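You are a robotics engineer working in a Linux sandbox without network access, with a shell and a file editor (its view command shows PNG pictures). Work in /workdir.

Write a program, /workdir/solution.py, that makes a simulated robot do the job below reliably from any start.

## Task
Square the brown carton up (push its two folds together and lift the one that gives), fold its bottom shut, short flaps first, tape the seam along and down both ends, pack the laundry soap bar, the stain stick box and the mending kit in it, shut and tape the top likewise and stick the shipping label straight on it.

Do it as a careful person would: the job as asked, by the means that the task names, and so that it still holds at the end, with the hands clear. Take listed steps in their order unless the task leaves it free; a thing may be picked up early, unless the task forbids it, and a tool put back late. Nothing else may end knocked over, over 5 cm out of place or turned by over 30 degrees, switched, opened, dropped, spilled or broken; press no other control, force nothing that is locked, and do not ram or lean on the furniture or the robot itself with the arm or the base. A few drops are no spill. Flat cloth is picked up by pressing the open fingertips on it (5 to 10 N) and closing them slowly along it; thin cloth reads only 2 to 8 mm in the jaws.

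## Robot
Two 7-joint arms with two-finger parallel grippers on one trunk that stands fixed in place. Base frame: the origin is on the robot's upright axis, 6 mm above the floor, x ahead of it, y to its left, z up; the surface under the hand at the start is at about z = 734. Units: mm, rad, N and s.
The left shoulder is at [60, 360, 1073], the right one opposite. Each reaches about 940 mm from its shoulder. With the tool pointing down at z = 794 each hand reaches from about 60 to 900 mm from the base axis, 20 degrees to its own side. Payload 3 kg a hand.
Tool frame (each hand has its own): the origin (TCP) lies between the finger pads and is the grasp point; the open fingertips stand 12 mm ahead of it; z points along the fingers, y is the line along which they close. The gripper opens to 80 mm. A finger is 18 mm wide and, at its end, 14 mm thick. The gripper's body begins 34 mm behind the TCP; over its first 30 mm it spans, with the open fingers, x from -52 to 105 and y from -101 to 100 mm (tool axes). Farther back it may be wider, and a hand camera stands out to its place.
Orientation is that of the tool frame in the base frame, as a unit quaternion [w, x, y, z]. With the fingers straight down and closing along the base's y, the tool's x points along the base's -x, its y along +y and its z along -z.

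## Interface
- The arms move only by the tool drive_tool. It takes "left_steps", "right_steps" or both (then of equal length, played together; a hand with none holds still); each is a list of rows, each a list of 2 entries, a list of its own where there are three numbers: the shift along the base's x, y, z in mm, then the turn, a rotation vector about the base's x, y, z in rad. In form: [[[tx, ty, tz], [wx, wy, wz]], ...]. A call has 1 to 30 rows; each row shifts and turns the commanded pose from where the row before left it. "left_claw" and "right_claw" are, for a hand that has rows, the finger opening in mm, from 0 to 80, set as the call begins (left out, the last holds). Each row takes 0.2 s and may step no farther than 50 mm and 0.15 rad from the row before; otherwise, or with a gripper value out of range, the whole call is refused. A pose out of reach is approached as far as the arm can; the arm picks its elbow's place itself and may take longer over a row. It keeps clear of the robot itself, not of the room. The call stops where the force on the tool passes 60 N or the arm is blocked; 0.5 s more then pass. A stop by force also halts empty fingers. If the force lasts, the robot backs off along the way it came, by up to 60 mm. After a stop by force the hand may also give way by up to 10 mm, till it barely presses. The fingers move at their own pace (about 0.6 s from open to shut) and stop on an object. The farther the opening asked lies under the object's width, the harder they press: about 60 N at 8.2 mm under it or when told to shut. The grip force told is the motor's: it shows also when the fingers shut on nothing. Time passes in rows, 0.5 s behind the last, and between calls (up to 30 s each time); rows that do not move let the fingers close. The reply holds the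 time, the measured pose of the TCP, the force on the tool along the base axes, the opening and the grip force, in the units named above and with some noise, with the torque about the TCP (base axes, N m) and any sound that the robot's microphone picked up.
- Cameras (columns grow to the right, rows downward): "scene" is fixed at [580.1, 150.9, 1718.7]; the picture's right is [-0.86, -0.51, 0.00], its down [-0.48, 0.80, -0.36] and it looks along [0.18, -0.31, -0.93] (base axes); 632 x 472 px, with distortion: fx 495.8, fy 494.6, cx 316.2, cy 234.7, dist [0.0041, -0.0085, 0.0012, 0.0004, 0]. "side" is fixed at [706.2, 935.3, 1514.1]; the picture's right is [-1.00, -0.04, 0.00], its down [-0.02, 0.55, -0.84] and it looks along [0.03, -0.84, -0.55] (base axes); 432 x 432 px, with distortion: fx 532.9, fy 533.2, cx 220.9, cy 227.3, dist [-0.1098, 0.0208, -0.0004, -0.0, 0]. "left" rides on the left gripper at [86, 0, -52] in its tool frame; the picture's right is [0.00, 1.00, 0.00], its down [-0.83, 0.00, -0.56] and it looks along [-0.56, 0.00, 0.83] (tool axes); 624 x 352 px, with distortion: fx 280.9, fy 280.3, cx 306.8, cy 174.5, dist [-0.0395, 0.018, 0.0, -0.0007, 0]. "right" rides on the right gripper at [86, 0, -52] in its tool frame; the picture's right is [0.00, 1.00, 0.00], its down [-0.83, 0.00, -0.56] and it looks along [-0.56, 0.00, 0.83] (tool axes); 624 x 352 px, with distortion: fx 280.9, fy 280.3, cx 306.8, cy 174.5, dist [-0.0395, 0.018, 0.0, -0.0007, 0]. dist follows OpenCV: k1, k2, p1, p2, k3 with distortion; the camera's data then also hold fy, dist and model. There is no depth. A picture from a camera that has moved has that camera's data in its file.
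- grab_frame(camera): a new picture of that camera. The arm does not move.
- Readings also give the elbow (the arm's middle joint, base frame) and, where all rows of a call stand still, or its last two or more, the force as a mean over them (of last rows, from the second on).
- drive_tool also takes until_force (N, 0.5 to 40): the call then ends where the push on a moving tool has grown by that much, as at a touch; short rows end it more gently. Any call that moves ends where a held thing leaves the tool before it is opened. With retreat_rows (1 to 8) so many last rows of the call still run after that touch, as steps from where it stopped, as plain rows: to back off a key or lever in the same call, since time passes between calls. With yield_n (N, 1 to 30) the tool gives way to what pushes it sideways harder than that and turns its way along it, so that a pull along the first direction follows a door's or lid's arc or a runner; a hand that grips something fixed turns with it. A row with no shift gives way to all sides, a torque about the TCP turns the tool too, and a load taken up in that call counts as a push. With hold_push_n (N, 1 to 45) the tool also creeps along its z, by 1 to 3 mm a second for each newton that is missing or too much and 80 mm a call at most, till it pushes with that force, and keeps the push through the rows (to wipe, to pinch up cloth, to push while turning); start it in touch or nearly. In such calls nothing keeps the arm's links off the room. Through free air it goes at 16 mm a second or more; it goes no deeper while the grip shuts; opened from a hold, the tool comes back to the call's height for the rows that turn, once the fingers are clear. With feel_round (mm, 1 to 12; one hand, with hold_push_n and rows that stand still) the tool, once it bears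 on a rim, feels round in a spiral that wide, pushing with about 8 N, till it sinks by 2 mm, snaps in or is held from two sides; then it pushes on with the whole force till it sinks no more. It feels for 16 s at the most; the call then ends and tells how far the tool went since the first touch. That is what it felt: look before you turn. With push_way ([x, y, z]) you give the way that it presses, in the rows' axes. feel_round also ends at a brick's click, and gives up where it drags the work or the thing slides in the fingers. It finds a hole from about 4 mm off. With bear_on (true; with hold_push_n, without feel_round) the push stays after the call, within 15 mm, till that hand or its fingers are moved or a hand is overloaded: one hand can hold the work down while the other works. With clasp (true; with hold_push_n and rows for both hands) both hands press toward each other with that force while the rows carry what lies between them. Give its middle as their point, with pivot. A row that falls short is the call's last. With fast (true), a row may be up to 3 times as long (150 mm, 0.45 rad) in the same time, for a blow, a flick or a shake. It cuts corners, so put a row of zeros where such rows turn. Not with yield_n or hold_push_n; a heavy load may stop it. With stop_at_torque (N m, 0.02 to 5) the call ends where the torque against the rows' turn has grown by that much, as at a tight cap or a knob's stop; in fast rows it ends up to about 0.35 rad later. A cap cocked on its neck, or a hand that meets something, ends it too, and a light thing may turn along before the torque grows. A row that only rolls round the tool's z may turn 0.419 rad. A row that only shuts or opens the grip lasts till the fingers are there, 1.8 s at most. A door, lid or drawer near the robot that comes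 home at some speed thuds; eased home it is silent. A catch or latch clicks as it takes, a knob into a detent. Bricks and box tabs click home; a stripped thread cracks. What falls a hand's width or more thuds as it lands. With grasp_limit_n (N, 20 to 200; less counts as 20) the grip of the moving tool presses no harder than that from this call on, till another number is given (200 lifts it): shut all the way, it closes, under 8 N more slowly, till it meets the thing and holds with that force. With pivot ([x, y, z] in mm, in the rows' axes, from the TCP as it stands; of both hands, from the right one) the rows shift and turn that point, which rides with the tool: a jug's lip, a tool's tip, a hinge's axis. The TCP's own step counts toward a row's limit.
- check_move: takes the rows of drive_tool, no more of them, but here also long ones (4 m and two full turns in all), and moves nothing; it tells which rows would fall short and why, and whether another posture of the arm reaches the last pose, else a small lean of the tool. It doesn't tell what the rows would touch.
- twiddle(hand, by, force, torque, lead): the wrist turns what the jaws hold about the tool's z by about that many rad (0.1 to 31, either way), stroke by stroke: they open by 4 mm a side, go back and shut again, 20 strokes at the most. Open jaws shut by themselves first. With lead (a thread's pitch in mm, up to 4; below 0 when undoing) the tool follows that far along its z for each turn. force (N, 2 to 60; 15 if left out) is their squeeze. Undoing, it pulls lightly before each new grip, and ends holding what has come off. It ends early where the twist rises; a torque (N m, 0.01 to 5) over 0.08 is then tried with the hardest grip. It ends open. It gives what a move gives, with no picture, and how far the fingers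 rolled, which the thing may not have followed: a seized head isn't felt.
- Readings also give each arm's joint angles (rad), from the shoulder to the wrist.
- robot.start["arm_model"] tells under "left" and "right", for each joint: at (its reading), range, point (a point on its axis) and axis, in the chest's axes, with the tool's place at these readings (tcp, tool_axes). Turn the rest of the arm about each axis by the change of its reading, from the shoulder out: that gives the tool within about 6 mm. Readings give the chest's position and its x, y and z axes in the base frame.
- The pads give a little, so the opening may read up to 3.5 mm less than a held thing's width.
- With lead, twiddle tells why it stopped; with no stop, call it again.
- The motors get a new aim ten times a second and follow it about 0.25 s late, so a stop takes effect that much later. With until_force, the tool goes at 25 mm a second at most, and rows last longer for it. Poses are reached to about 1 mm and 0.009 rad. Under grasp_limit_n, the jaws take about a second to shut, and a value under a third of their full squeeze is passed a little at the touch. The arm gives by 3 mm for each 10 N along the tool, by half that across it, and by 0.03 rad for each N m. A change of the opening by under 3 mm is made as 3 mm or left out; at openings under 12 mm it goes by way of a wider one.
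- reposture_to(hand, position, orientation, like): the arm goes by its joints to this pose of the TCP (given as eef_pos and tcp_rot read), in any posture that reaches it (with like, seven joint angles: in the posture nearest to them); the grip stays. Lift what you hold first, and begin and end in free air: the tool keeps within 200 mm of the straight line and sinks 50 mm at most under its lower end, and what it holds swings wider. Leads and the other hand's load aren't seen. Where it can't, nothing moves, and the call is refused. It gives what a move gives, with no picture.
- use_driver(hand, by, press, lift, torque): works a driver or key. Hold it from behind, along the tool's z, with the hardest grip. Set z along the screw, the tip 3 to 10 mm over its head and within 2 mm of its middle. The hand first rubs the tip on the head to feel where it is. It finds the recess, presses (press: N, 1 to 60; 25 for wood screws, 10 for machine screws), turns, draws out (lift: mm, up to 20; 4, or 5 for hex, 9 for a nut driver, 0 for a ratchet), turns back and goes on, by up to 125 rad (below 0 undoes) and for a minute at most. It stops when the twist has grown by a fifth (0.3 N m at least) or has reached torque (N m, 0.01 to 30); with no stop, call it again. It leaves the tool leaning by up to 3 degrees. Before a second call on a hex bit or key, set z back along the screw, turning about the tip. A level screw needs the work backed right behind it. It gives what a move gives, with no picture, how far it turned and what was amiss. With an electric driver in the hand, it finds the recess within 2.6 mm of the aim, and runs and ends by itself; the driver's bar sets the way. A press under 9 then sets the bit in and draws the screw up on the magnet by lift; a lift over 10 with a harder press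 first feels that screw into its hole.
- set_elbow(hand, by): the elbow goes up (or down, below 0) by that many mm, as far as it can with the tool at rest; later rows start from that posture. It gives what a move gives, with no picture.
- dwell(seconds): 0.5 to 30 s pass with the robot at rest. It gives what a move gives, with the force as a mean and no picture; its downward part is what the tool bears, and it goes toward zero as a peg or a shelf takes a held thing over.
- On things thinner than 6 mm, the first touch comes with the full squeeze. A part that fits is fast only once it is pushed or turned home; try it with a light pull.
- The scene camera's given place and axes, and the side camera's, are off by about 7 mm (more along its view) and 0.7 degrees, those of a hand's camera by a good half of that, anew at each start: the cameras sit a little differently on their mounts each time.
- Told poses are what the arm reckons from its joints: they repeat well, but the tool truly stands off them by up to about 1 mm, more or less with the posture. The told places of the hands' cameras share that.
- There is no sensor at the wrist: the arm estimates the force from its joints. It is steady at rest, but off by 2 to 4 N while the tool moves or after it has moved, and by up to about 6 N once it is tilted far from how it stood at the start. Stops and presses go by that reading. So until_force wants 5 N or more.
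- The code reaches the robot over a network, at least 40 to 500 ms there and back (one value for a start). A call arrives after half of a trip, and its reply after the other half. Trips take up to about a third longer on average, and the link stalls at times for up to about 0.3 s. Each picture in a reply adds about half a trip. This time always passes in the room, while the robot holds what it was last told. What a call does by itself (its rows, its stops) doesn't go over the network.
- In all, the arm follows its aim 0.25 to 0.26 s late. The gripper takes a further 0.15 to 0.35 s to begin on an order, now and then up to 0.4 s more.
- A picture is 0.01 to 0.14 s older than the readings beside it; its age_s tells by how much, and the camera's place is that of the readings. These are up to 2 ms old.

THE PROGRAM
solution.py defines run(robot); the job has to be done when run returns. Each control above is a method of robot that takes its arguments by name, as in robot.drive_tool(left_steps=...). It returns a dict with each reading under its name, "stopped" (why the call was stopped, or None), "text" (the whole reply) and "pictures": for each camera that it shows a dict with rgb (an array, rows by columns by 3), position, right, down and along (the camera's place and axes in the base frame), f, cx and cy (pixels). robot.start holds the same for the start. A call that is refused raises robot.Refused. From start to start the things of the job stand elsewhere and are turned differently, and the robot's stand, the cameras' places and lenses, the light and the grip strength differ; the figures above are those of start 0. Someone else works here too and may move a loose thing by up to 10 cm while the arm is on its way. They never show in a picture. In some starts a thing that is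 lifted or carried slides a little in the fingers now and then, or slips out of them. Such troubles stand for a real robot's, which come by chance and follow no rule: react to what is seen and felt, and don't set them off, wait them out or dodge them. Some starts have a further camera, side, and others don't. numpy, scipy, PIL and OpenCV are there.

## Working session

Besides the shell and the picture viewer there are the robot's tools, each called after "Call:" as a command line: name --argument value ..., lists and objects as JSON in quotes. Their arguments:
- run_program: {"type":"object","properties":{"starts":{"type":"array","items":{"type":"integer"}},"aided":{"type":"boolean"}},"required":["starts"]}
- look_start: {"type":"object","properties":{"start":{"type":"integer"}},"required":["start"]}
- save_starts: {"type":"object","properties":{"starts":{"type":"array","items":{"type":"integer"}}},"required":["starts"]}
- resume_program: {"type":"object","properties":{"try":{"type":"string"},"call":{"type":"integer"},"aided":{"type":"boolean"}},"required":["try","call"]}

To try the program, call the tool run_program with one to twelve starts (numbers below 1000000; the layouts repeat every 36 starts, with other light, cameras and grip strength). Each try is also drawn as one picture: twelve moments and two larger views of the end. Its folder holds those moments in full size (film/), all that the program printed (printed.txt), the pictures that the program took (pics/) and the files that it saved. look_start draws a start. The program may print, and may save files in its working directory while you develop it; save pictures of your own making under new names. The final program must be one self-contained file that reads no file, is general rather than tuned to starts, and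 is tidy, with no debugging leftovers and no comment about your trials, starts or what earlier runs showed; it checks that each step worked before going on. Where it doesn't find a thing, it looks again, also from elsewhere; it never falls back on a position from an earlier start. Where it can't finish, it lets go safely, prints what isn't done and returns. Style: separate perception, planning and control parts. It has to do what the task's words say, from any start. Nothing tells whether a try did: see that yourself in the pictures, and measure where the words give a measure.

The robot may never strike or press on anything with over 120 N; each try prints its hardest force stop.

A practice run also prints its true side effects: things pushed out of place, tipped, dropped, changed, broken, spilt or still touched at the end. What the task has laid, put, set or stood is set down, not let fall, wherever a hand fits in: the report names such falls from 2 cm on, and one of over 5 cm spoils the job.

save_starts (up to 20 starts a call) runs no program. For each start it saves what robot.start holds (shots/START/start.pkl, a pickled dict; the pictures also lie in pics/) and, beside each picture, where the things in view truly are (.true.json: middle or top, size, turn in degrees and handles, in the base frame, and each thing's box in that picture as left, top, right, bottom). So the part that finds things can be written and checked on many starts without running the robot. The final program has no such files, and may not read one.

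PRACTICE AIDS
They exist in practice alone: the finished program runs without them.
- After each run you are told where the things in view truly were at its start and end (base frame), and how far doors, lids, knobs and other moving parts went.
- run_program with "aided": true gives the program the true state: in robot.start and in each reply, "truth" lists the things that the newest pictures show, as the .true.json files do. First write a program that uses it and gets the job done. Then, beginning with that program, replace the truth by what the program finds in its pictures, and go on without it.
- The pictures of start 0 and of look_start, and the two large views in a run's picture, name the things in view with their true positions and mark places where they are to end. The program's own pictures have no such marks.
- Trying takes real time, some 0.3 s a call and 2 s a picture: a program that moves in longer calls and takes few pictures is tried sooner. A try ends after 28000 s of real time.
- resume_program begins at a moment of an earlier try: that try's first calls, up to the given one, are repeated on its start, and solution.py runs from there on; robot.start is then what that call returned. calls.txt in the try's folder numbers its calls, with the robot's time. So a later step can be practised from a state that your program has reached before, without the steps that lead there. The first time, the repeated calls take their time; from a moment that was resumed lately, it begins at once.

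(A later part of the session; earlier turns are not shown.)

```bash
cd /workdir && cat src/40_job.py
```

```text
# ----------------------------------------------------------------------------
# The job
# ----------------------------------------------------------------------------

def needed(plan, what):
    if plan is None:
        raise Failure(f"no way was found to {what}")
    return plan


def both(frame, pose_of, stations):
    return {hand: [frame @ pose_of(hand, station) for station in stations] for hand in HANDS}


class Job:
    def __init__(self, robot):
        self.scene = Scene()
        self.planner = Planner(robot.start, self.scene)
        self.arms = Arms(robot, self.planner)
        self.eyes = Eyes(robot, self.arms)
        self.gun_home = None
        self.packer = None
        self.inside = None

    @property
    def carton(self):
        return self.scene.poses[CARTON]

    def steps(self):
        return [("find the things", self.eyes.survey),
                ("square the carton up", self.square_up),
                ("stand it bottom up", self.stand_up),
                ("fold the bottom's short flaps", lambda: self.fold_short_flaps(OPEN_HEIGHT)),
                ("fold the bottom's long flaps", lambda: self.fold_long_flaps(OPEN_HEIGHT)),
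                ("tape the bottom", lambda: self.tape(OPEN_HEIGHT)),
                ("turn the carton over", self.turn_over),
                ("pack the goods", self.pack),
                ("fold the top's short flaps", lambda: self.fold_short_flaps(SHUT_HEIGHT)),
                ("fold the top's long flaps", lambda: self.fold_long_flaps(SHUT_HEIGHT)),
                ("tape the top", lambda: self.tape(SHUT_HEIGHT)),
                ("stick the label on", self.stick_label)]

    # Sliding things along the table

    def drag(self, name, plan):
        """Presses on a thing and draws it to the place that the plan has chosen."""
        goal, (stroke,) = needed(plan, f"shift the {name}")
        arms, hand, start = self.arms, stroke.hand, stroke.poses[0]
        arms.travel(stroke, *[arms.parking(other) for other in HANDS if other != hand], above=40)
        arms.go(hand, start + 3 * Z, step=8, rest=2)
        if arms.press(hand, 6 if name == CARTON else 4, 14):
            arms.go(hand, stroke.poses[-1] + (arms.aim[hand].p - start.p), step=10, twist=.06)
            self.scene.poses[name] = goal
        arms.shift([hand], 60 * Z, step=20)

    def make_room(self):
        """Shifts the flat carton, and what else is in the way, till the hands fit beside its folds."""
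        for _ in range(5):
            plan = self.planner.squaring([0 * X])
            if plan:
                return plan
            in_the_way, plan = self.planner.making_room()
            for name in in_the_way:
                if name == GUN:
                    self.put_gun(needed(self.planner.gun_aside(plan.strokes), "lay the tape gun aside").option, self.take_gun())
                else:
                    self.drag(name, self.planner.dragging_aside(name, plan.strokes))
                    self.eyes.seek(name)
            if not in_the_way:
                self.drag(CARTON, self.planner.dragging_carton(plan.option[0]))
            self.look_over_flat_carton()
        raise Failure("no room could be made beside the carton's folds")

    def look_over_flat_carton(self):
        self.arms.travel(*[Stroke(hand, [viewing(self.carton(0, y, 0), 0, 66, 360)]) for hand, y in zip(HANDS, (130, -270))])
        self.eyes.update([self.eyes.snap(hand) for hand in HANDS], CARTON, GUN, *GOODS)

    # Squaring

    def square_up(self):
        for _ in range(5):
            plan = self.make_room()
            self.arms.travel(*plan.strokes[1:3], above=110)
            if not self.eyes.update([self.eyes.snap(hand) for hand in HANDS], CARTON, GUN, *GOODS):
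                self.open_out(*plan.option[1:])
                return self.set_creases(plan.option[1])
        raise Failure("the things round the carton do not stay put")

    def open_out(self, x, slide):
        """Pushes the folds together and lifts the right one till the walls stand upright."""
        def folds(angles, off=0.):
            return both(self.carton, lambda hand, angle: raising(x, angle, slide, off)[hand], angles)

        self.arms.move({hand: [way[0] + 12 * Z] for hand, way in folds([2], 16).items()}, step=12)
        self.arms.move(folds([2], 16), step=4)
        self.arms.move(folds([2]), step=3)
        angles = np.linspace(4, 80, 30)
        for _ in range(3):
            with contextlib.suppress(Stopped):
                self.arms.move(folds(angles))
                return self.scene.set_carton(self.carton @ Pose(-Y * slide), Planner.TUBE)
            angles = angles[[pose.p[2] > self.arms.pose("right").p[2] - 6 for pose in folds(angles)["right"]]]
        raise Failure("the carton does not open")

    def set_creases(self, x):
        """Racks the opened tube past square, one way or the other, until it rests square."""
        arms, angle = self.arms, 80
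        for hold, tolerance in ((60, 2), (90, 2.5), (120, 4), (120, 6)):
            arms.go("right", self.carton @ racking(x, angle), step=3, twist=.04)
            if angle < 90:
                self.rack_over(x, angle, hold)
            else:
                arms.go("right", *[self.carton @ racking(x, a) for a in np.linspace(angle, 90 - (angle - 90) * (hold - 90) / 30, 5)], step=8)
                arms.shift(["right"], 24 * Z, step=3)
            arms.shift(["right"], 50 * Z, step=25)
            pose, angle = needed(fit_tube(self.eyes.round_carton(80), self.carton), "see the opened carton")
            self.scene.set_carton(pose, Planner.TUBE)
            if abs(angle - 90) < tolerance:
                return
            left, right = Stroke("left", [pose @ backing(x, angle, 14)], 36), Stroke("right", [pose @ racking(x, angle, 3, 6)])
            arms.travel(left if angle < 90 else arms.parking("left"), right, above=50)
            if angle < 90:
                arms.go("left", *left.poses, pose @ backing(x, angle, 2), step=6)
            arms.go("right", *right.poses, step=10)
        raise Failure("the carton does not stay square")

    def rack_over(self, x, angle, hold):
        arms, tube, angles = self.arms, self.carton, np.linspace(angle, 100, 9)
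        arms.move({"left": [tube @ backing(x, a) for a in angles], "right": [tube @ racking(x, a) for a in angles]}, step=8)
        arms.go("left", *[arms.aim["left"] + tube.R @ away for away in (vec(0, 55, 110), vec(0, 165, 170))], step=25)
        arms.go("right", *[tube @ racking(x, a) for a in range(105, 136, 5)], step=10)
        arms.wait(hold)
        arms.go("right", *[tube @ racking(x, a, 6, 0) for a in range(130, 79, -5)], step=10)

    # Turning the carton

    def tumble(self, plan, size):
        """Clasps the carton between the hands, gives it a quarter turn and sets it down."""
        goal, way, contact, roll = plan.option
        grip = Pose(contact, turn(Y * rad(roll)))
        resting = tumbling(self.carton, goal, size, way, 0)

        def clasp(middles, off):
            return {hand: [middle @ grip @ clasping(hand, size[1] / 2 + off) for middle in middles] for hand in HANDS}

        def squeeze():
            return (self.arms.force("left") - self.arms.force("right")) @ self.carton.R[:, 1] / 2

        self.arms.travel(*plan.strokes[1:3])
        self.arms.move(clasp(resting[:1], 6), step=6, rest=2)
        free = squeeze()
        for off in range(-5, -18, -2):
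            self.arms.move(clasp(resting[:1], off), step=3, rest=2)
            if squeeze() - free > 6.5:
                break
        else:
            raise Failure("the hands do not get hold of the carton")
        self.arms.move(clasp(tumbling(self.carton, goal, size, way, 20), off), step=20, twist=.09)
        self.arms.move(clasp([resting[-1] + -1.5 * Z], off), step=3)
        self.arms.move(clasp([resting[-1] + -1.5 * Z], 22), step=5)
        self.scene.set_carton(goal, size[::-1])

    def stand_up(self):
        self.tumble(needed(self.planner.standing_up(), "stand the carton up"), Planner.TUBE)
        self.scene.set_carton(self.carton @ flat(0, 0, 0, np.pi / 2), Planner.STANDING + FLAP * Z)
        self.eyes.measure_standing(OPEN_HEIGHT, (0, 0), (0, 0))

    def turn_over(self):
        plan = needed(self.planner.flipping(0), "turn the carton over")
        self.tumble(plan, Planner.STANDING)
        self.tumble(needed(self.planner.flipping(1, plan.option[1]), "turn the carton over"), Planner.STANDING[::-1])
        self.eyes.measure_standing(SHUT_HEIGHT, (0, 0), (0, 0))
        goal, self.packer = needed(self.planner.packing_place(), "reach into the carton").option
        self.swing_to(goal, SHUT_HEIGHT)
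        self.eyes.measure_standing(SHUT_HEIGHT, (0, 0), (0, 0))

    def swing_to(self, goal, height):
        """Slides and turns the standing carton by one of its raised long flaps."""
        stroke = needed(self.planner.turning(goal, height), "turn the carton round").strokes[0]
        hand = stroke.hand
        self.arms.travel(stroke, *[self.arms.parking(other) for other in HANDS if other != hand], above=55)
        self.arms.go(hand, stroke.poses[0], step=15)
        self.arms.jaws(hand, 0, limit=25)
        self.arms.go(hand, *stroke.poses, step=18, twist=.1)
        self.arms.jaws(hand, 40)
        self.arms.shift([hand], 60 * Z, step=25)
        self.scene.poses[CARTON] = goal

    # Flaps

    def fold_short_flaps(self, height):
        """Bends each short flap far in, for as long as it takes to rest level."""
        arms, hands = self.arms, HANDS
        facing = {hand: self.planner.short_flap_facing(hand, self.carton) for hand in HANDS}

        def flaps(angles):
            return {hand: [self.carton @ on_short_flap(hand, facing[hand], height, angle) for angle in angles] for hand in hands}

        for bend, hold, least in ((155, 6, 88), (158, 10, 88), (162, 20, 87), (166, 40, 86)):
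            arms.travel(*[Stroke(hand, way) for hand, way in flaps((-22, 90, 160)).items()], above=60)
            arms.move(flaps([-22]), step=20)
            arms.move(flaps(np.linspace(-10, bend, 22)))
            arms.wait(hold)
            arms.move(flaps(range(140, 49, -15)))
            arms.shift(hands, 90 * Z, step=25)
            views = self.eyes.measure_standing(height, (0, 0))[1]
            hands = [hand for hand in hands if short_flap_angle(views, self.carton, height, SIDE[hand]) < least]
            if not hands:
                return
        raise Failure("the short flaps do not stay folded")

    def fold_long_flaps(self, height):
        def flaps(angles, radius=55):
            return both(self.carton, lambda hand, angle: on_long_flap(hand, height, angle, radius), angles)

        self.swing_to(needed(self.planner.taping_place(height), "tape the carton").option, height)
        self.eyes.measure_standing(height, (0, 0))
        self.arms.travel(*[Stroke(hand, way, 60) for hand, way in flaps((-28, 95), 65).items()])
        self.arms.move(flaps(range(-10, 31, 8), 62), rest=2)
        self.arms.move(flaps(np.linspace(38, 97, 9)), rest=2)
        self.arms.wait(15)
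        self.arms.move(flaps(range(85, 9, -15)))
        self.arms.shift(HANDS, 60 * Z, step=25)
        if min(self.eyes.measure_standing(height, (50, 50))[0].long_flaps) < 30:
            raise Failure("the long flaps do not stay folded")

    # Tape

    def take_gun(self):
        """Grips the gun by its handle and lifts it; gives the hand's pose in the gun's frame."""
        for _ in range(5):
            plan = needed(self.planner.gun_grip(), "take the tape gun")
            self.arms.travel(plan.strokes[0])
            if self.eyes.update([self.eyes.snap("right")], GUN):
                self.gun_home = None
                continue
            grip = self.scene.poses[GUN] @ plan.option
            self.arms.go("right", grip + 45 * Z, grip, step=12)
            self.arms.jaws("right", 0)
            if 16 < self.arms.gap("right") < 28:
                self.eyes.snap("right")
                self.gun_home = self.gun_home or self.scene.poses[GUN]
                self.arms.shift(["right"], 90 * Z, step=20)
                return plan.option
            self.arms.jaws("right", 56)
            self.arms.shift(["right"], 90 * Z, step=20)
        raise Failure("the tape gun could not be gripped")

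    def put_gun(self, place, hold):
        """Lays the gun down, or looks for it if it has slipped out of the fingers."""
        with contextlib.suppress(Slipped):
            if self.arms.holds("right"):
                self.arms.set_down(Stroke("right", [place @ hold], 56, carried(GUN_BALLS, hold.inverse())), GUN)
                self.scene.poses[GUN] = place
                return
        self.eyes.seek(GUN)

    def tape(self, height):
        for _ in range(3):
            self.hold_flaps_shut(height)
            hold = self.take_gun()
            try:
                with contextlib.suppress(Failure):
                    self.run_tape(height, hold)
            finally:
                self.put_gun(self.scene.poses[GUN] if height == OPEN_HEIGHT else self.gun_home, hold)
                self.arms.shift(["left"], 60 * Z, step=20)
            if self.eyes.taped(height):
                return
        raise Failure("the tape does not cover the seam and both ends")

    def hold_flaps_shut(self, height):
        arms, top = self.arms, self.carton + Z * height
        arms.travel(Stroke("left", [top @ straddling(0), top @ steadying("left", 0)]), arms.parking("right"), above=95)
        arms.go("left", top @ straddling(10), step=10)
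        arms.go("left", top @ straddling(-12), step=4, rest=2)
        self.scene.set_carton(self.carton, (2 * HALF_LONG, 2 * HALF_WIDE, height))

    def run_tape(self, height, hold):
        """Rolls the gun up the far end, along the seam and down the near end, feeling for each face, and cuts."""
        arms, top, offset = self.arms, self.carton + Z * height, np.zeros(3)

        def roll(stations, step=4):
            arms.heard = ""
            arms.go("right", *[top @ (gun_at(*station) + offset) @ hold for station in stations], step=step, twist=.05, rest=2)
            return arms.force("right") @ top.R

        def roll_till(sound, stations, what):
            for station in stations:
                roll([station])
                if sound in arms.heard:
                    return station
            raise Failure(what)

        arms.travel(self.planner.tape_stroke(self.carton, height, hold), without=[GUN], twist=.11, open_jaws=False)
        self.eyes.snap("right")
        roll(TAPE_APPROACH, 25)
        free = roll(TAPE_APPROACH[-1:])
        offset[0] = roll_till("rip", TAPE_PRESS, "the tape does not take")[0] - 4 - TAPE_UP[0][0]
        offset[:] = 0, 0, np.clip((roll(TAPE_UP) - free)[2] - 11, -12, 12) / 2.2
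        arms.go("left", top @ straddling(15), top @ (straddling(40) + 80 * Y), top @ steadying("left", 25), step=20)
        arms.go("left", top @ steadying("left", -9), step=5, rest=2)
        roll(TAPE_ALONG, 9)
        free = roll(TAPE_ROUND)
        offset[0] = np.clip((roll(TAPE_DOWN[:1]) - free)[0] + 9, -6, 8) / 1.3
        roll(TAPE_DOWN)
        roll_till("snap", TAPE_CUT, "the tape was not cut")
        roll(TAPE_LEAVE[:1])
        roll(TAPE_LEAVE[1:], 25)

    # Packing

    def pack(self):
        waiting = list(GOODS)
        empty = self.inside = self.look_inside()
        for _ in range(25):
            names = waiting[:-1] or waiting
            plans = {name: self.planner.good_grip(self.packer, name) for name in names}
            name = next((name for name in names if plans[name]), None)
            if name is None:
                self.drag(names[0], self.planner.dragging_free(self.packer, names[0]))
                self.eyes.seek(names[0])
            elif self.pack_good(name, plans[name], waiting):
                waiting.remove(name)
                del self.scene.poses[name]
                if waiting:
                    self.gather(empty)
            if not waiting:
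                return
        raise Failure("not packed: " + ", ".join(waiting))

    def pack_good(self, name, plan, loose):
        """One attempt to bring a good into the carton; tells whether it is then seen there."""
        arms, hand, (end, lean, play) = self.arms, self.packer, plan.option
        arms.travel(plan.strokes[0]._replace(gap=80), *[arms.parking(other) for other in HANDS if other != hand])
        known = self.scene.poses[name]
        if self.eyes.update([self.eyes.snap(hand)], *loose):
            return False
        seen = self.scene.poses[name]
        pose, hold = flat(*seen.p, known.yaw + wrap(seen.yaw - known.yaw, np.pi) + end), holding_good(name, lean)
        load = carried(edge_balls(GOODS[name], 0), hold.inverse())
        way = [self.carton @ station for station in stowing(name, len(GOODS) - len(loose), hand)]
        try:
            if not self.take_good(name, pose, pose @ hold, GOODS[name][1] + play):
                return False
            arms.travel(Stroke(hand, way, GOODS[name][1], load), without=[name], twist=.11, open_jaws=False)
            if self.eyes.between_fingers(hand, name, arms.pose(hand) @ hold.inverse(), lifted=True):
                self.stow(name, way)
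        except (Slipped, Stopped):
            pass
        finally:
            if arms.holds(hand):
                arms.set_down(Stroke(hand, [pose @ hold], GOODS[name][1] + play, load), name)
        before, self.inside = self.inside, self.look_inside()
        if len(new_in_carton(before, self.inside, self.carton)):
            return True
        self.eyes.seek(name)
        return False

    def take_good(self, name, pose, grip, wide):
        """Grips a good, the boxes as lightly as the jaws allow, and lifts it; tells whether it is held."""
        arms, hand, width = self.arms, self.packer, GOODS[name][1]

        def straddle():
            arms.go(hand, grip + 65 * Z, grip + 24 * Z, step=20, rest=1, jaws={hand: wide})
            return not arms.go(hand, grip, step=4, until_force=7) and self.eyes.between_fingers(hand, name, pose, lifted=False)

        def holds(ask, least):
            arms.jaws(hand, ask)
            if arms.squeeze(hand) >= least:
                with contextlib.suppress(Slipped):
                    arms.go(hand, grip + 12 * Z, step=4, rest=10)
                    if arms.squeeze(hand) >= .75 * least:
                        return True
                    arms.go(hand, grip + Z, step=4)
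            arms.jaws(hand, wide)
            return False

        def holds_lightly():
            felt = arms.felt_width(hand, width, wide)
            for least in (1.7, 1.7, 1.5, 1.3):
                arms.go(hand, grip + 65 * Z, step=20)
                arms.open_in_step(hand, wide, felt - .7)
                if not straddle():
                    return False
                if holds(felt - .4, least):
                    return True
            return False

        held = straddle() and (holds(width - 2.5, 8) if name == SOAP else holds_lightly())
        arms.go(hand, grip + 45 * Z, step=10)
        return held

    def stow(self, name, way):
        arms, hand = self.arms, self.packer
        try:
            with contextlib.suppress(Slipped):
                arms.go(hand, *way[:-1], step=10, rest=1)
                arms.go(hand, way[-1], step=3, until_force=7)
            arms.jaws(hand, GOODS[name][1] + 7)
        finally:
            arms.go(hand, *[pose for pose in way[-2:1:-1] if pose.p[2] > arms.aim[hand].p[2]], way[2] + 60 * Z, step=12)

    def gather(self, empty):
        """Draws the goods toward the carton's middle till the short flaps can swing past them.

        A closing finger draws a good along, while the hand's body at the end wall keeps the carton from following.
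        """
        arms, hand = self.arms, self.packer
        for _ in range(4):
            edge = max(new_in_carton(empty, self.inside, self.carton)[:, 0], key=abs, default=0)
            if abs(edge) <= 52:
                return
            way, gap = gathering(edge)
            way = [self.carton @ pose for pose in way]
            arms.travel(Stroke(hand, way, gap))
            arms.go(hand, *way, step=12, rest=2)
            if arms.press(hand, 4, 14):
                arms.jaws(hand, 13)
            arms.go(hand, arms.aim[hand] + 15 * Z, *way[-2::-1], step=12)
            self.inside = self.look_inside()

    def look_inside(self):
        return needed(self.eyes.look(self.carton.p, {self.packer: (0, 30, -30)}, 84, 340) or None, "look into the carton")[0]

    # Label

    def stick_label(self):
        swing, slip = self.take_label()
        root = label_root(swing)
        self.lay_label([self.planner.label_spot() @ pose @ root @ (root @ slip).inverse() for pose in laying(swing)])
        self.smooth_label(self.eyes.laid_label() or self.planner.label_spot())
        label = self.eyes.laid_label()
        if label is None or abs(wrap(label.yaw - self.carton.yaw, np.pi)) > rad(6):
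            raise Failure("the label is not seen lying straight on the carton")

    def take_label(self):
        """Peels the label off and brings it over the carton; gives the hand's swing and the label's slip in it."""
        arms, spot = self.arms, self.planner.label_spot()
        for _ in range(4):
            self.eyes.seek(LABEL)
            swing, (stroke,) = needed(self.planner.labelling(), "take the label")
            peel = [self.scene.poses[LABEL] @ pose for pose in peeling(swing)]
            arms.travel(stroke, arms.parking("right"))
            arms.go("left", peel[1], step=8)
            arms.jaws("left", 0, limit=25)
            with contextlib.suppress(Slipped):
                arms.go("left", *peel[2:], step=5)
                arms.travel(Stroke("left", [spot @ pose for pose in laying(swing)], 0, LABEL_BALLS), twist=.1, open_jaws=False)
                for azimuths in ((110, 90, 70), (70, 50)):
                    slip = held_label(arms.pose("left") @ label_root(swing), self.eyes.look(spot.p + 50 * Z, {"right": azimuths}, 60, 280))
                    if slip:
                        return swing, slip
        raise Failure("the label could not be taken")

    def lay_label(self, way):
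        """Lays the label, and holds the carton while the finger comes off the label's glue."""
        arms = self.arms
        arms.go("left", *way, step=4, rest=2)
        holding = self.planner.steadying_beside(arms.obstacles(["right"], [CARTON]))
        if holding:
            with contextlib.suppress(FellShort):
                arms.travel(*holding.strokes)
                arms.shift(["right"], -48 * Z, step=6, rest=2)
        arms.jaws("left", 14)
        arms.shift(["left"], -25 * way[-1].R[:, 2], step=4)
        arms.shift(["left"], self.carton.R @ vec(-25, 0, 20), step=5)
        arms.shift(HANDS, 50 * Z, step=15)

    def smooth_label(self, label):
        arms, (stroke,) = self.arms, needed(self.planner.smoothing(label), "press the label down").strokes
        arms.travel(stroke, *[arms.parking(hand) for hand in HANDS if hand != stroke.hand], above=45)
        for pose in stroke.poses:
            arms.go(stroke.hand, pose + 25 * Z, step=20)
            arms.go(stroke.hand, pose + -5 * Z, step=6, rest=3)
            arms.go(stroke.hand, pose + 25 * Z, step=20)

    def withdraw(self):
        self.arms.park(*HANDS)


def run(robot):
    job = Job(robot)
    steps = job.steps()
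    for done, (_, step) in enumerate(steps):
        try:
            step()
        except (Failure, robot.Refused) as trouble:
            print(f"Stopped: {trouble}. Not done: " + "; ".join(name for name, _ in steps[done:]) + ".")
            break
    job.withdraw()
```

Call:
resume_program --try "058_start2" --call 497 --aided true

```text
start 2: the program ran to its end; ended at 1340 s after 49 calls; force stops 0; side effects: none; picture: runs/059_start2/film.png
truly, at the start (base frame, mm): brown carton middle [602.0, -132.0, 735.0], turned -84.0 degrees; laundry soap bar middle [576.0, 73.0, 750.0], turned 175.0 degrees; brown carton inside top [557.0, -137.0, 821.0], turned -84.0 degrees; stain stick box middle [439.0, 116.0, 751.0], turned -74.0 degrees; mending kit middle [608.0, 188.0, 747.0], turned -167.0 degrees; shipping label middle [728.0, 148.0, 808.0], turned -100.0 degrees; brown carton back wall middle [618.0, -301.0, 744.0], turned to 178.0 degrees (shut 90.0, open 0.0); brown carton back top flap middle [712.0, -292.0, 744.0], turned to 0.0 degrees (shut 90.0, open 0.0); brown carton right wall middle [622.0, -336.0, 738.0], turned to 2.0 degrees (shut 90.0, open 0.0); brown carton back bottom flap middle [525.0, -310.0, 744.0], turned to 0.0 degrees (shut 90.0, open 0.0); brown carton right top flap middle [711.0, -327.0, 738.0], turned to -0.0 degrees (shut 90.0, open 0.0); brown carton right bottom flap middle [532.0, -345.0, 738.0], turned to -0.0 degrees (shut 90.0, open 0.0); brown carton left wall middle [598.0, -97.0, 741.0], turned to 2.0 degrees (shut 90.0, open 0.0); brown carton front top flap middle [695.0, -123.0, 735.0], turned to 0.0 degrees (shut 90.0, open 0.0); brown carton left top flap middle [688.0, -88.0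, 741.0], turned to 0.0 degrees (shut 90.0, open 0.0); brown carton front bottom flap middle [508.0, -141.0, 735.0], turned to 0.0 degrees (shut 90.0, open 0.0)
truly, at the end (base frame, mm): brown carton middle [599.0, -366.0, 785.0], turned -169.0 degrees; laundry soap bar middle [585.0, -256.0, 753.0], turned -78.0 degrees; stain stick box middle [540.0, -259.0, 758.0], turned -78.0 degrees; mending kit middle [579.0, -241.0, 787.0], turned 101.0 degrees; shipping label middle [569.0, -241.0, 838.0], turned -78.0 degrees; brown carton right top flap middle [502.0, -295.0, 831.0], turned to 91.1 degrees (shut 90.0, open 0.0); brown carton right wall middle [460.0, -304.0, 785.0], turned to 87.8 degrees (shut 90.0, open 0.0); brown carton front top flap middle [591.0, -324.0, 836.0], turned to 90.2 degrees (shut 90.0, open 0.0)
truly, parts that move: brown carton back wall turns from 90 (shut) to 0 (open) degrees: 178 at the start, 92.2 to 178 on the way, 92.2 at the end; brown carton back top flap turns from 90 (shut) to 0 (open) degrees: 0 at the start, 0 to 90.3 on the way, 90.2 at the end; brown carton right wall turns from 90 (shut) to 0 (open) degrees: 2 at the start, 2 to 87.8 on the way, 87.8 at the end; brown carton back bottom flap turns from 90 (shut) to 0 (open) degrees: 0 at the start, 0 to 90.3 on the way, 90 at the end; brown carton right top flap turns from 90 (shut) to 0 (open) degrees: -0 at the start, -1.1 to 152.1 on the way, 91.1 at the end; brown carton right bottom flap turns from 90 (shut) to 0 (open) degrees: -0 at the start, -0 to 90 on the way, 89.7 at the end; brown carton left wall turns from 90 (shut) to 0 (open) degrees: 2 at the start, 2 to 87.8 on the way, 87.8 at the end; brown carton front top flap turns from 90 (shut) to 0 (open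) degrees: 0 at the start, 0 to 90.3 on the way, 90.2 at the end
ALL DONE sim 1340s real 104s
```

```bash
cd /workdir && cat src/30_control.py
```

```text
# ----------------------------------------------------------------------------
# Control: moving the arms, and pointing their cameras
# ----------------------------------------------------------------------------

class Stopped(Failure):
    """A move was stopped by force."""


class FellShort(Failure):
    """A hand did not get to its goal."""


class Slipped(Failure):
    """A held thing left the fingers."""


def along(way, part):
    place = part * (len(way) - 1)
    k = min(int(place), len(way) - 2)
    return way[k].toward(way[k + 1], place - k)


def rows_between(start, goal, step, twist):
    return max(np.linalg.norm(goal.p - start.p) / step, np.linalg.norm(rotvec(goal.R @ start.R.T)) / twist)


class Arms:
    """Drives the hands through poses and keeps the latest readings."""

    STIFFNESS, PAD_STIFFNESS = 3., 2.4

    def __init__(self, robot, planner):
        self.robot, self.planner, self.scene = robot, planner, planner.scene
        self.reading = robot.start
        self.aim = {hand: self.pose(hand) for hand in HANDS}
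        self.heard = ""

    def pose(self, hand):
        w, x, y, z = self.reading[hand + "_tcp_rot"]
        return Pose(self.reading[hand + "_eef_pos"], Rotation.from_quat((x, y, z, w)).as_matrix())

    def force(self, hand):
        return vec(*self.reading[hand + "_force"])

    def joints(self, hand):
        return vec(*self.reading[hand + "_joint angles"])

    def gap(self, hand):
        return self.reading[hand + "_finger_gap"]

    def squeeze(self, hand):
        return self.reading[hand + "_grasp_force"]

    def holds(self, hand):
        return self.squeeze(hand) > .7 and 10 < self.gap(hand) < 70

    def _note(self, reading):
        self.reading = reading
        self.heard += " ".join(line for line in reading["text"].splitlines() if line.startswith("heard"))

    def _on_aim(self, hand):
        return rows_between(self.pose(hand), self.aim[hand], 7 + .7 * np.linalg.norm(self.force(hand)), .12) < 1

    def move(self, ways, step=45., twist=.14, rest=0, jaws=None, **options):
        """Takes the hands together through their poses; tells whether until_force ended the move."""
        passed = {hand: [self.aim[hand]] for hand in ways}
        for goals in zip(*ways.values()):
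            count = max(rows_between(passed[hand][-1], goal, step, twist) for hand, goal in zip(ways, goals))
            parts = np.linspace(0, 1, max(int(np.ceil(count - 1e-3)), 1) + 1)[1:]
            for hand, goal in zip(ways, goals):
                passed[hand] += [passed[hand][-1].toward(goal, part) for part in parts]
        rows = {hand: [[(b.p - a.p).tolist(), rotvec(b.R @ a.R.T).tolist()] for a, b in zip(poses, poses[1:])]
                + [[[0, 0, 0], [0, 0, 0]]] * rest for hand, poses in passed.items()}
        options.update({hand + "_claw": float(gap) for hand, gap in (jaws or {}).items()})
        for first in range(0, max(map(len, rows.values())), 30):
            self._note(self.robot.drive_tool(**{hand + "_steps": rows[hand][first:first + 30] for hand in ways}, **options))
            self.aim.update({hand: poses[:first + 31][-1] for hand, poses in passed.items()})
            reason = self.reading["stopped"]
            if reason or not all(map(self._on_aim, ways)):
                self.aim.update({hand: self.pose(hand) for hand in ways})
                if not reason:
                    raise FellShort("a hand fell short of its goal")
                if "left the tool" in reason:
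                    raise Slipped(reason)
                if "until_force" not in options:
                    raise Stopped(reason)
                return True
        return False

    def go(self, hand, *poses, **options):
        return self.move({hand: poses}, **options)

    def shift(self, hands, by, **options):
        return self.move({hand: [self.aim[hand] + by] for hand in hands}, **options)

    def jaws(self, hand, gap, limit=200):
        self.go(hand, self.aim[hand], jaws={hand: gap}, rest=2, grasp_limit_n=limit)

    def felt_width(self, hand, width, wide):
        """Closes the jaws from wide, a millimetre farther each time, and gives the width at which they touch."""
        for gap in (width + 2, width + 1, width):
            self.jaws(hand, gap + .4)
            force = self.squeeze(hand)
            self.jaws(hand, wide)
            if force > .4:
                return gap + force / self.PAD_STIFFNESS
        return width

    def open_in_step(self, hand, wide, gap):
        """Short moves of the jaws are whole millimetres: opens them to about wide so that they can stop at that gap."""
        for _ in range(10):
            if abs(wrap(self.gap(hand) - gap, 1)) < .19:
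                return
            for opening in (76, 14, wide):
                self.jaws(hand, opening)

    def wait(self, seconds):
        for _ in range(int(np.ceil(seconds / 30))):
            self._note(self.robot.dwell(seconds=max(seconds / np.ceil(seconds / 30), .5)))

    def press(self, hand, force, reach):
        """Goes down in small steps, from just above a thing, until it bears that force."""
        free, start = self.force(hand)[2], self.aim[hand].p[2]
        while self.force(hand)[2] - free < force:
            if start - self.aim[hand].p[2] >= reach:
                return False
            self.shift([hand], -Z * max((force + free - self.force(hand)[2]) / self.STIFFNESS, .7), rest=2)
        return True

    def _reposture(self, hand, pose, joints):
        x, y, z, w = Rotation.from_matrix(pose.R).as_quat()
        with contextlib.suppress(self.robot.Refused):
            self._note(self.robot.reposture_to(hand=hand, position=pose.p.tolist(), orientation=[w, x, y, z], like=joints.tolist()))
            self.aim[hand] = self.pose(hand)

    def obstacles(self, moving, without=()):
        """The things on the table and the hands that stand still."""
        shapes = (((-55, -101, -260), (60, 101, -37)), ((0, -20, -90), (114, 20, -50)), ((-9, -55, -40), (9, 55, 12)))
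        return self.scene.obstacles(*without) + [Box(self.aim[hand], *shape) for hand in HANDS if hand not in moving for shape in shapes]

    def _cross(self, strokes, without, twist, jaws):
        """Follows the planned routes, and then takes the planned postures where there is room to."""
        obstacles = self.obstacles(strokes, without)
        routes = {hand: self.planner.route(stroke, self.aim[hand], self.joints(hand), obstacles) for hand, stroke in strokes.items()}
        count = max(sum(rows_between(a, b, 42, .93 * twist) for a, b in zip(way, way[1:])) for way, _ in routes.values())
        parts = np.linspace(0, 1, int(count) + 2)
        self.move({hand: [along(way, part) for part in parts] for hand, (way, _) in routes.items()}, 49, 1.06 * twist, jaws=jaws)
        for hand, (way, wanted) in routes.items():
            joints = self.joints(hand)
            if np.abs(joints - wanted).max() > .5 and self.planner.can_swing(strokes[hand], joints, wanted, self.obstacles([hand], without)):
                self._reposture(hand, way[-1], wanted)

    def travel(self, *strokes, above=0., without=(), twist=.14, open_jaws=True):
        """Takes hands through free air to the start of their strokes, or to that far above it."""
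        strokes = {stroke.hand: stroke._replace(poses=[stroke.poses[0] + Z * above, *stroke.poses]) for stroke in strokes}
        try:
            self._cross(strokes, without, twist, {hand: stroke.gap for hand, stroke in strokes.items() if open_jaws})
        except FellShort:
            for hand, stroke in strokes.items():
                self._cross({hand: stroke._replace(poses=self.parking(hand).poses)}, without, twist, {})
            for hand, stroke in strokes.items():
                self._cross({hand: stroke}, without, twist, {})
        goals = {hand: stroke.poses[:1] for hand, stroke in strokes.items()}
        self.move(goals, 30, rest=2)
        astray = {hand: self.pose(hand) for hand in goals if rows_between(self.pose(hand), self.aim[hand], 2, .02) > 1}
        if astray:
            self.aim.update(astray)
            self.move(goals, rest=1)

    def set_down(self, stroke, name):
        """Puts the held thing down at the stroke's pose and opens the jaws to the stroke's gap."""
        self.travel(stroke, above=50, without=[name], twist=.11, open_jaws=False)
        self.go(stroke.hand, stroke.poses[0] + 14 * Z, step=12, rest=1)
        self.go(stroke.hand, stroke.poses[0] + -1 * Z, step=3, until_force=14)
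        self.jaws(stroke.hand, stroke.gap)
        self.shift([stroke.hand], 90 * Z, step=25)

    def parking(self, hand):
        return Stroke(hand, [Pose((380, {"left": 460, "right": -600}[hand], self.scene.table + 330), DOWN)])

    def park(self, *hands):
        self.travel(*map(self.parking, hands))


class Eyes:
    """Keeps the scene up to date from the hands' cameras."""

    def __init__(self, robot, arms):
        self.robot, self.arms, self.planner, self.scene = robot, arms, arms.planner, arms.scene
        self.mounts = {hand: np.zeros(6) for hand in HANDS}
        self.chromas = {hand: [] for hand in HANDS}

    def snap(self, hand):
        picture = self.robot.grab_frame(camera=hand)["pictures"][hand]
        chroma, chromas = table_chroma(picture["rgb"]), self.chromas[hand]
        if chroma is not None and len(chromas) < len(SURVEY):
            chromas.append(chroma)
        return View(picture, self.mounts[hand], self.arms.gap(hand), np.mean(chromas or [TABLE_CHROMA], 0))

    def look(self, target, azimuths, pitch, distance):
        """Views of the target; azimuths names the hands, each with its ways of looking, best first."""
        obstacles = self.arms.obstacles(azimuths)
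        strokes = [self.planner.viewpoint(hand, target, ways, pitch, distance, obstacles) for hand, ways in azimuths.items()]
        strokes = [stroke for stroke in strokes if stroke]
        if strokes:
            self.arms.travel(*strokes)
        return [self.snap(stroke.hand) for stroke in strokes]

    def survey(self):
        """Finds the table and the things on it, and learns how the cameras sit on their mounts."""
        scene, views = self.scene, []
        for x, spread, yaw, tilt in SURVEY:
            rotations = {hand: turn(-Z * SIDE[hand] * rad(yaw)) @ turn(Y * rad(tilt)) @ DOWN for hand in HANDS}
            middle = scene.poses[CARTON].p[1] - 70 if CARTON in scene.poses else -150
            self.arms.travel(*[Stroke(hand, [Pose((x, middle + SIDE[hand] * spread, scene.table + 300), rotations[hand])]) for hand in HANDS])
            views += map(self.snap, HANDS)
            if CARTON not in scene.poses:
                scene.poses.update((CARTON, pose) for pose in (find_flat_carton([view], scene.table) for view in views[-2:]) if pose)
        if CARTON not in scene.poses:
            raise Failure("the carton was not found")
        self._take_stock(views, 12)
        scene.table = self._touch_table(views)
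        self._take_stock(views, .3)
        for name in (GUN, LABEL, *GOODS):
            if name not in scene.poses:
                self.seek(name)

    def _take_stock(self, views, height_doubt):
        scene = self.scene
        scene.poses[CARTON] = calibrate(views, list(self.mounts.values()), scene.poses[CARTON], scene.table, height_doubt)
        scene.table = scene.poses[CARTON].p[2]
        scene.top = find_table_top(views, scene.table)
        if scene.top is None:
            raise Failure("the table was not found")
        found = {name: find(name, views, scene.table) for name in (BOARD, GUN, LABEL, *GOODS)}
        scene.poses.update((name, pose) for name, pose in found.items() if pose)

    def _touch_table(self, views):
        plan = self.planner.table_touch(lambda points: ground_map(views, "table", points).min() > .6)
        if plan is None:
            raise Failure("no bare spot of the table is in reach")
        hand = plan.strokes[0].hand
        self.arms.travel(plan.strokes[0], above=35)
        self.arms.shift([hand], -22 * Z, step=6, rest=1)
        if not self.arms.shift([hand], -35 * Z, step=2.5, until_force=6):
            raise Failure("the table was not felt")
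        height = self.arms.pose(hand).p[2] - FINGERTIP
        self.arms.shift([hand], 60 * Z, step=20)
        return height

    def update(self, views, *names):
        """Takes the things' places from the views; tells whether any has moved."""
        moved = False
        for name in names:
            known = self.scene.poses[name]
            if in_sight(name, known, views):
                found = track(name, known, views) or find(name, views, self.scene.table)
                if found:
                    self.scene.poses[name] = found
                else:
                    self.seek(name)
                moved |= not found or np.linalg.norm(found.p - known.p) > 7 or abs(wrap(found.yaw - known.yaw, np.pi)) > .12
        return moved

    def between_fingers(self, hand, name, pose, lifted):
        """Whether a good lies, or hangs, between the fingers as expected."""
        seen, fill = close_up(name, pose, self.snap(hand), lifted)
        if lifted:
            return fill < .5 or rows_between(seen, pose, 22, .5) < 1
        return fill > .3 and rows_between(seen, pose, 8, .1) < 1

    def seek(self, name):
        """Looks for a thing from one place after another."""
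        scene, hand = self.scene, "right" if name in (GUN, CARTON) else "left"
        middle = scene.poses[name].p if name in scene.poses else scene.poses[CARTON].p + Y * SIDE[hand] * 300
        self.arms.park(*set(HANDS) - {hand})
        for shift, azimuth, pitch, distance in SEARCH:
            views = self.look(middle + vec(*shift, 0), {hand: (azimuth, azimuth / 2, 0)}, pitch, distance)
            found = find(name, views, scene.table)
            if found:
                scene.poses[name] = found
                return
        raise Failure(f"the {name} was not found")

    def round_carton(self, height):
        """A view of the carton from each hand's side."""
        return self.look(self.scene.poses[CARTON].p + Z * height, {"left": (-50, -35, -65), "right": (50, 35, 65)}, 48, 430)

    def measure_standing(self, height, long_flaps=(), short_flaps=()):
        """Updates the standing carton's place from new views; the flaps' angles are as expected."""
        for _ in range(2):
            views = self.round_carton(height / 2 + 30)
            found = fit_standing(views, self.scene.poses[CARTON], height, long_flaps, short_flaps)
            if found:
                top = height + FLAP * cos(min(found.long_flaps, default=90))
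                self.scene.set_carton(found.pose, (2 * HALF_LONG, 2 * HALF_WIDE, top))
                return found, views
        raise Failure("the carton does not stand as it should")

    def laid_label(self):
        return laid_label(self.measure_standing(SHUT_HEIGHT)[1], self.scene.poses[CARTON])

    def taped(self, height):
        """Whether tape shows all along the seam and down both ends."""
        views = self.measure_standing(height)[1]
        carton = self.scene.poses[CARTON]
        self.arms.park("left")
        for end in (-1, 1):
            azimuths = np.degrees(carton.yaw) + 90 * (1 + end) - end * vec(0, 20, 40)
            views += self.look(carton(end * HALF_LONG, 0, height - 25), {"right": azimuths}, 56, 210)
        return min(tape_cover(views, carton, height)) > .8
```

View /workdir/runs/059_start2/film.png

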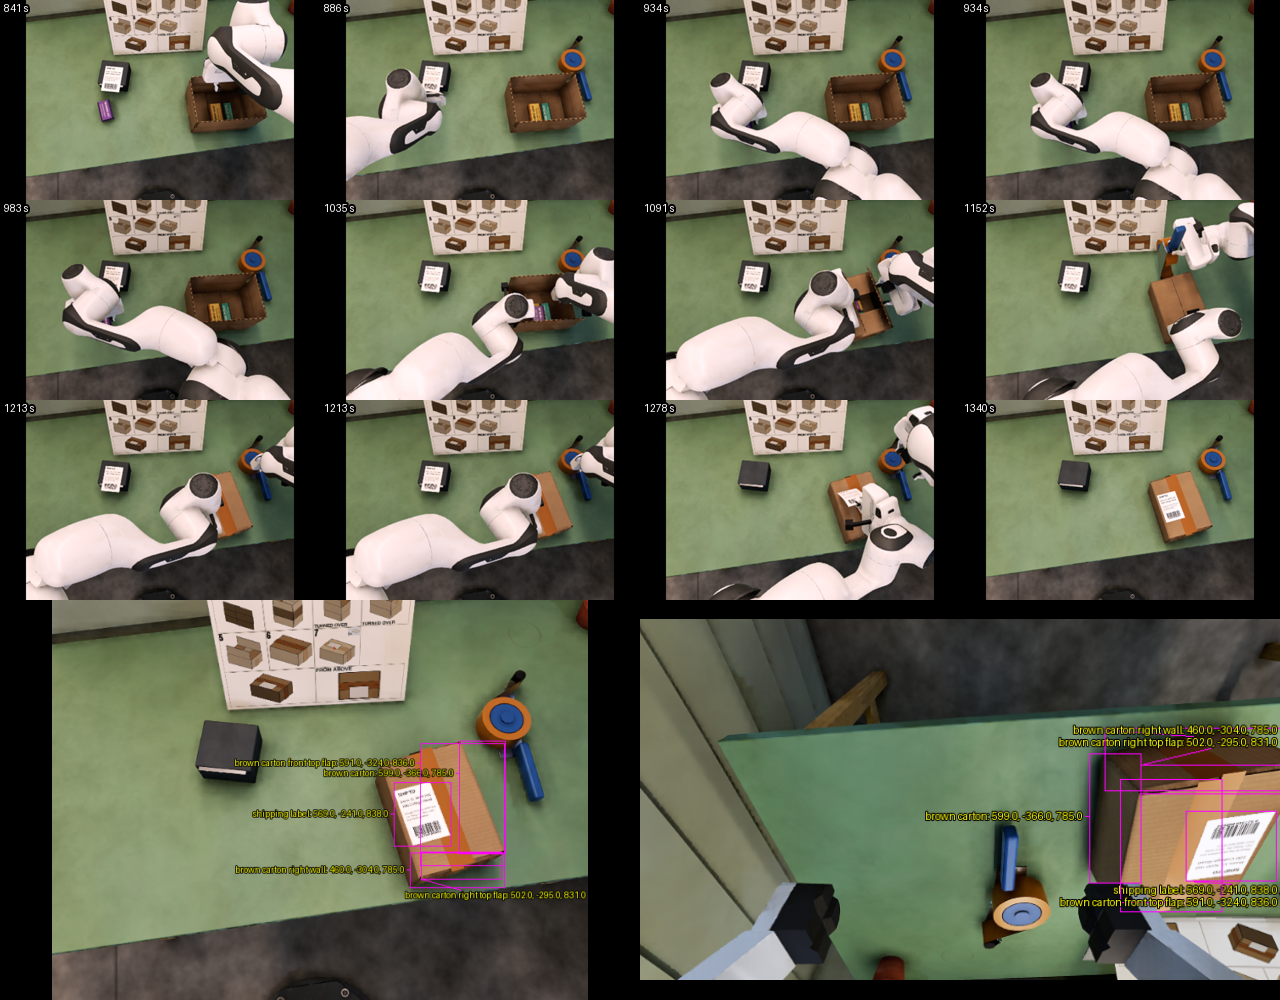

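```bash
cd /workdir && ./lg 059_start2 | tail -70
```

```text
=== STEP 11 stick the label on call 497 real 0s cpu 1s
[498] 1243s _cross |r 381,-600,1061 F1,1,0
[499] 1244s travel |r 381,-600,1061 F2,1,0
[500] 1247s _cross |l 686,149,972 F-0,-0,-1
[501] 1248s travel |l 686,149,971 F1,-1,-1
[502] snap<look PIC left carto:598,-366,785/-169/t90 leafl:977,-57,865/-91 bt=90 ft=90 lt=92 rt=91 bw=92 lw=88 rw=88
     find shipping label -> 728.0,149.2,-10.1 
     labelling -> 15 
[503] 1254s _cross |l 631,162,827 F-0,1,-0 g23.8 |r 381,-600,1061 F0,1,1
[504] 1255s travel |l 632,162,827 F-0,1,-0 g23.8 |r 381,-600,1061 F0,1,1
[505] 1257s take_label |l 680,154,821 F-2,1,0 g23.8
[506] 1263s jaws |l 681,154,823 F0,1,4 g0.6/7.3
[507] 1268s take_label |l 660,157,911 F-0,1,-1 g0.4/6.8
[508] 1271s _cross |l 550,-246,960 F-0,2,-2 g0.4/6.3
[509] 1272s travel |l 551,-245,938 F-0,1,-0 g0.4/6.3
[510] 1277s _cross |r 616,-363,1162 F-2,-0,2
[511] 1278s travel |r 617,-363,1097 F-2,-0,2
[512] snap<look PIC right carto:598,-366,785/-169/t90 fb=90 lb=91 rb=90 bt=90 ft=90 lt=92 rt=91 bw=92 lw=88 rw=88
     held_label -> 3.3,0.7,-1.4 
[513] 1284s lay_label |l 534,-250,867 F-0,-0,1 g0.4/6.9
     steadying_beside -> (60 60) 
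[514] 1286s _cross |r 636,-356,889 F-0,3,2
[515] 1288s travel |r 636,-356,889 F0,3,3
[516] 1290s lay_label |r 638,-356,851 F-2,4,28
[517] 1292s jaws |l 534,-250,867 F0,0,-1 g14.4
[518] 1294s lay_label |l 524,-259,888 F-0,0,-2 g14.4
[519] 1296s lay_label |l 500,-265,908 F-1,0,-1 g14.4
[520] 1297s lay_label |l 500,-264,958 F0,-1,-2 g14.4 |r 636,-356,891 F-3,3,2
[521] 1302s _cross |l 454,-131,1094 F-0,-1,-2 |r 455,-432,1094 F-1,1,2
[522] 1304s travel |l 454,-131,1094 F-1,-1,-2 |r 454,-432,1094 F-0,1,2
[523] snap<look PIC left carto:598,-367,785/-169/t90 fb=90 lb=91 rb=90 bt=90 ft=90 lt=92 rt=91 bw=92 lw=88 rw=88
[524] snap<look PIC right carto:598,-367,785/-169/t90 fb=90 lb=91 rb=90 bt=90 ft=90 lt=92 rt=91 bw=92 lw=88 rw=88
     fit_standing -> (579.1,-281.1,11.2 -1.82 []) 
     laid_label -> 567.9,-240.9,11.7 
     smoothing -> (right 0) 
[525] 1309s _cross |l 380,460,1106 F0,-0,-1 |r 606,-233,894 F-2,-3,3 g24.2
[526] 1310s travel |l 380,459,1106 F0,-2,-2 |r 606,-234,895 F-2,-3,3 g24.2
[527] 1311s travel |l 380,460,1108 F-0,-1,-0 |r 606,-234,894 F-2,-4,3 g24.2
[528] 1312s smooth_label |r 605,-233,875 F0,-0,3 g24.2
[529] 1314s smooth_label |r 606,-234,850 F-5,-1,14 g24.0
[530] 1315s smooth_label |r 606,-233,875 F-0,-1,-1 g24.2
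[531] 1316s smooth_label |r 569,-241,875 F0,-0,0 g24.2
[532] 1318s smooth_label |r 569,-241,850 F-7,-1,17 g24.0
[533] 1319s smooth_label |r 568,-242,875 F-3,0,1 g24.2
[534] 1320s smooth_label |r 544,-246,875 F-1,0,1 g24.2
[535] 1322s smooth_label |r 544,-246,850 F-4,-2,15 g24.0
[536] 1323s smooth_label |r 544,-246,874 F-1,-1,3 g24.2
[537] 1324s smooth_label |r 524,-250,875 F-0,-2,1 g24.2
[538] 1326s smooth_label |r 525,-250,850 F-4,-1,17 g24.0
[539] 1327s smooth_label |r 524,-250,875 F-3,-1,1 g24.2
[540] 1332s _cross |l 453,-131,1096 F0,-1,-1 |r 454,-432,1096 F0,0,1
[541] 1333s travel |l 454,-130,1096 F0,-1,-1 |r 454,-432,1096 F0,0,1
[542] snap<look PIC left carto:599,-366,785/-169/t90 fb=90 lb=91 rb=90 bt=90 ft=90 lt=92 rt=91 bw=92 lw=88 rw=88
[543] snap<look PIC right carto:599,-366,785/-169/t90 fb=90 lb=91 rb=90 bt=90 ft=90 lt=92 rt=91 bw=92 lw=88 rw=88
     fit_standing -> (580.5,-280.7,11.1 -1.99 []) 
     laid_label -> 569.4,-240.4,11.7 
[544] 1338s _cross |l 380,461,1063 F0,-2,-1 |r 380,-602,1062 F-2,1,1
[545] 1339s travel |l 380,461,1063 F-0,-2,-1 |r 380,-602,1062 F-1,0,0
[546] 1340s travel |l 380,460,1063 F-1,-2,-1 |r 380,-600,1063 F-1,-2,0
```

```bash
cd /workdir && ./build && nproc
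```

```text
2
```

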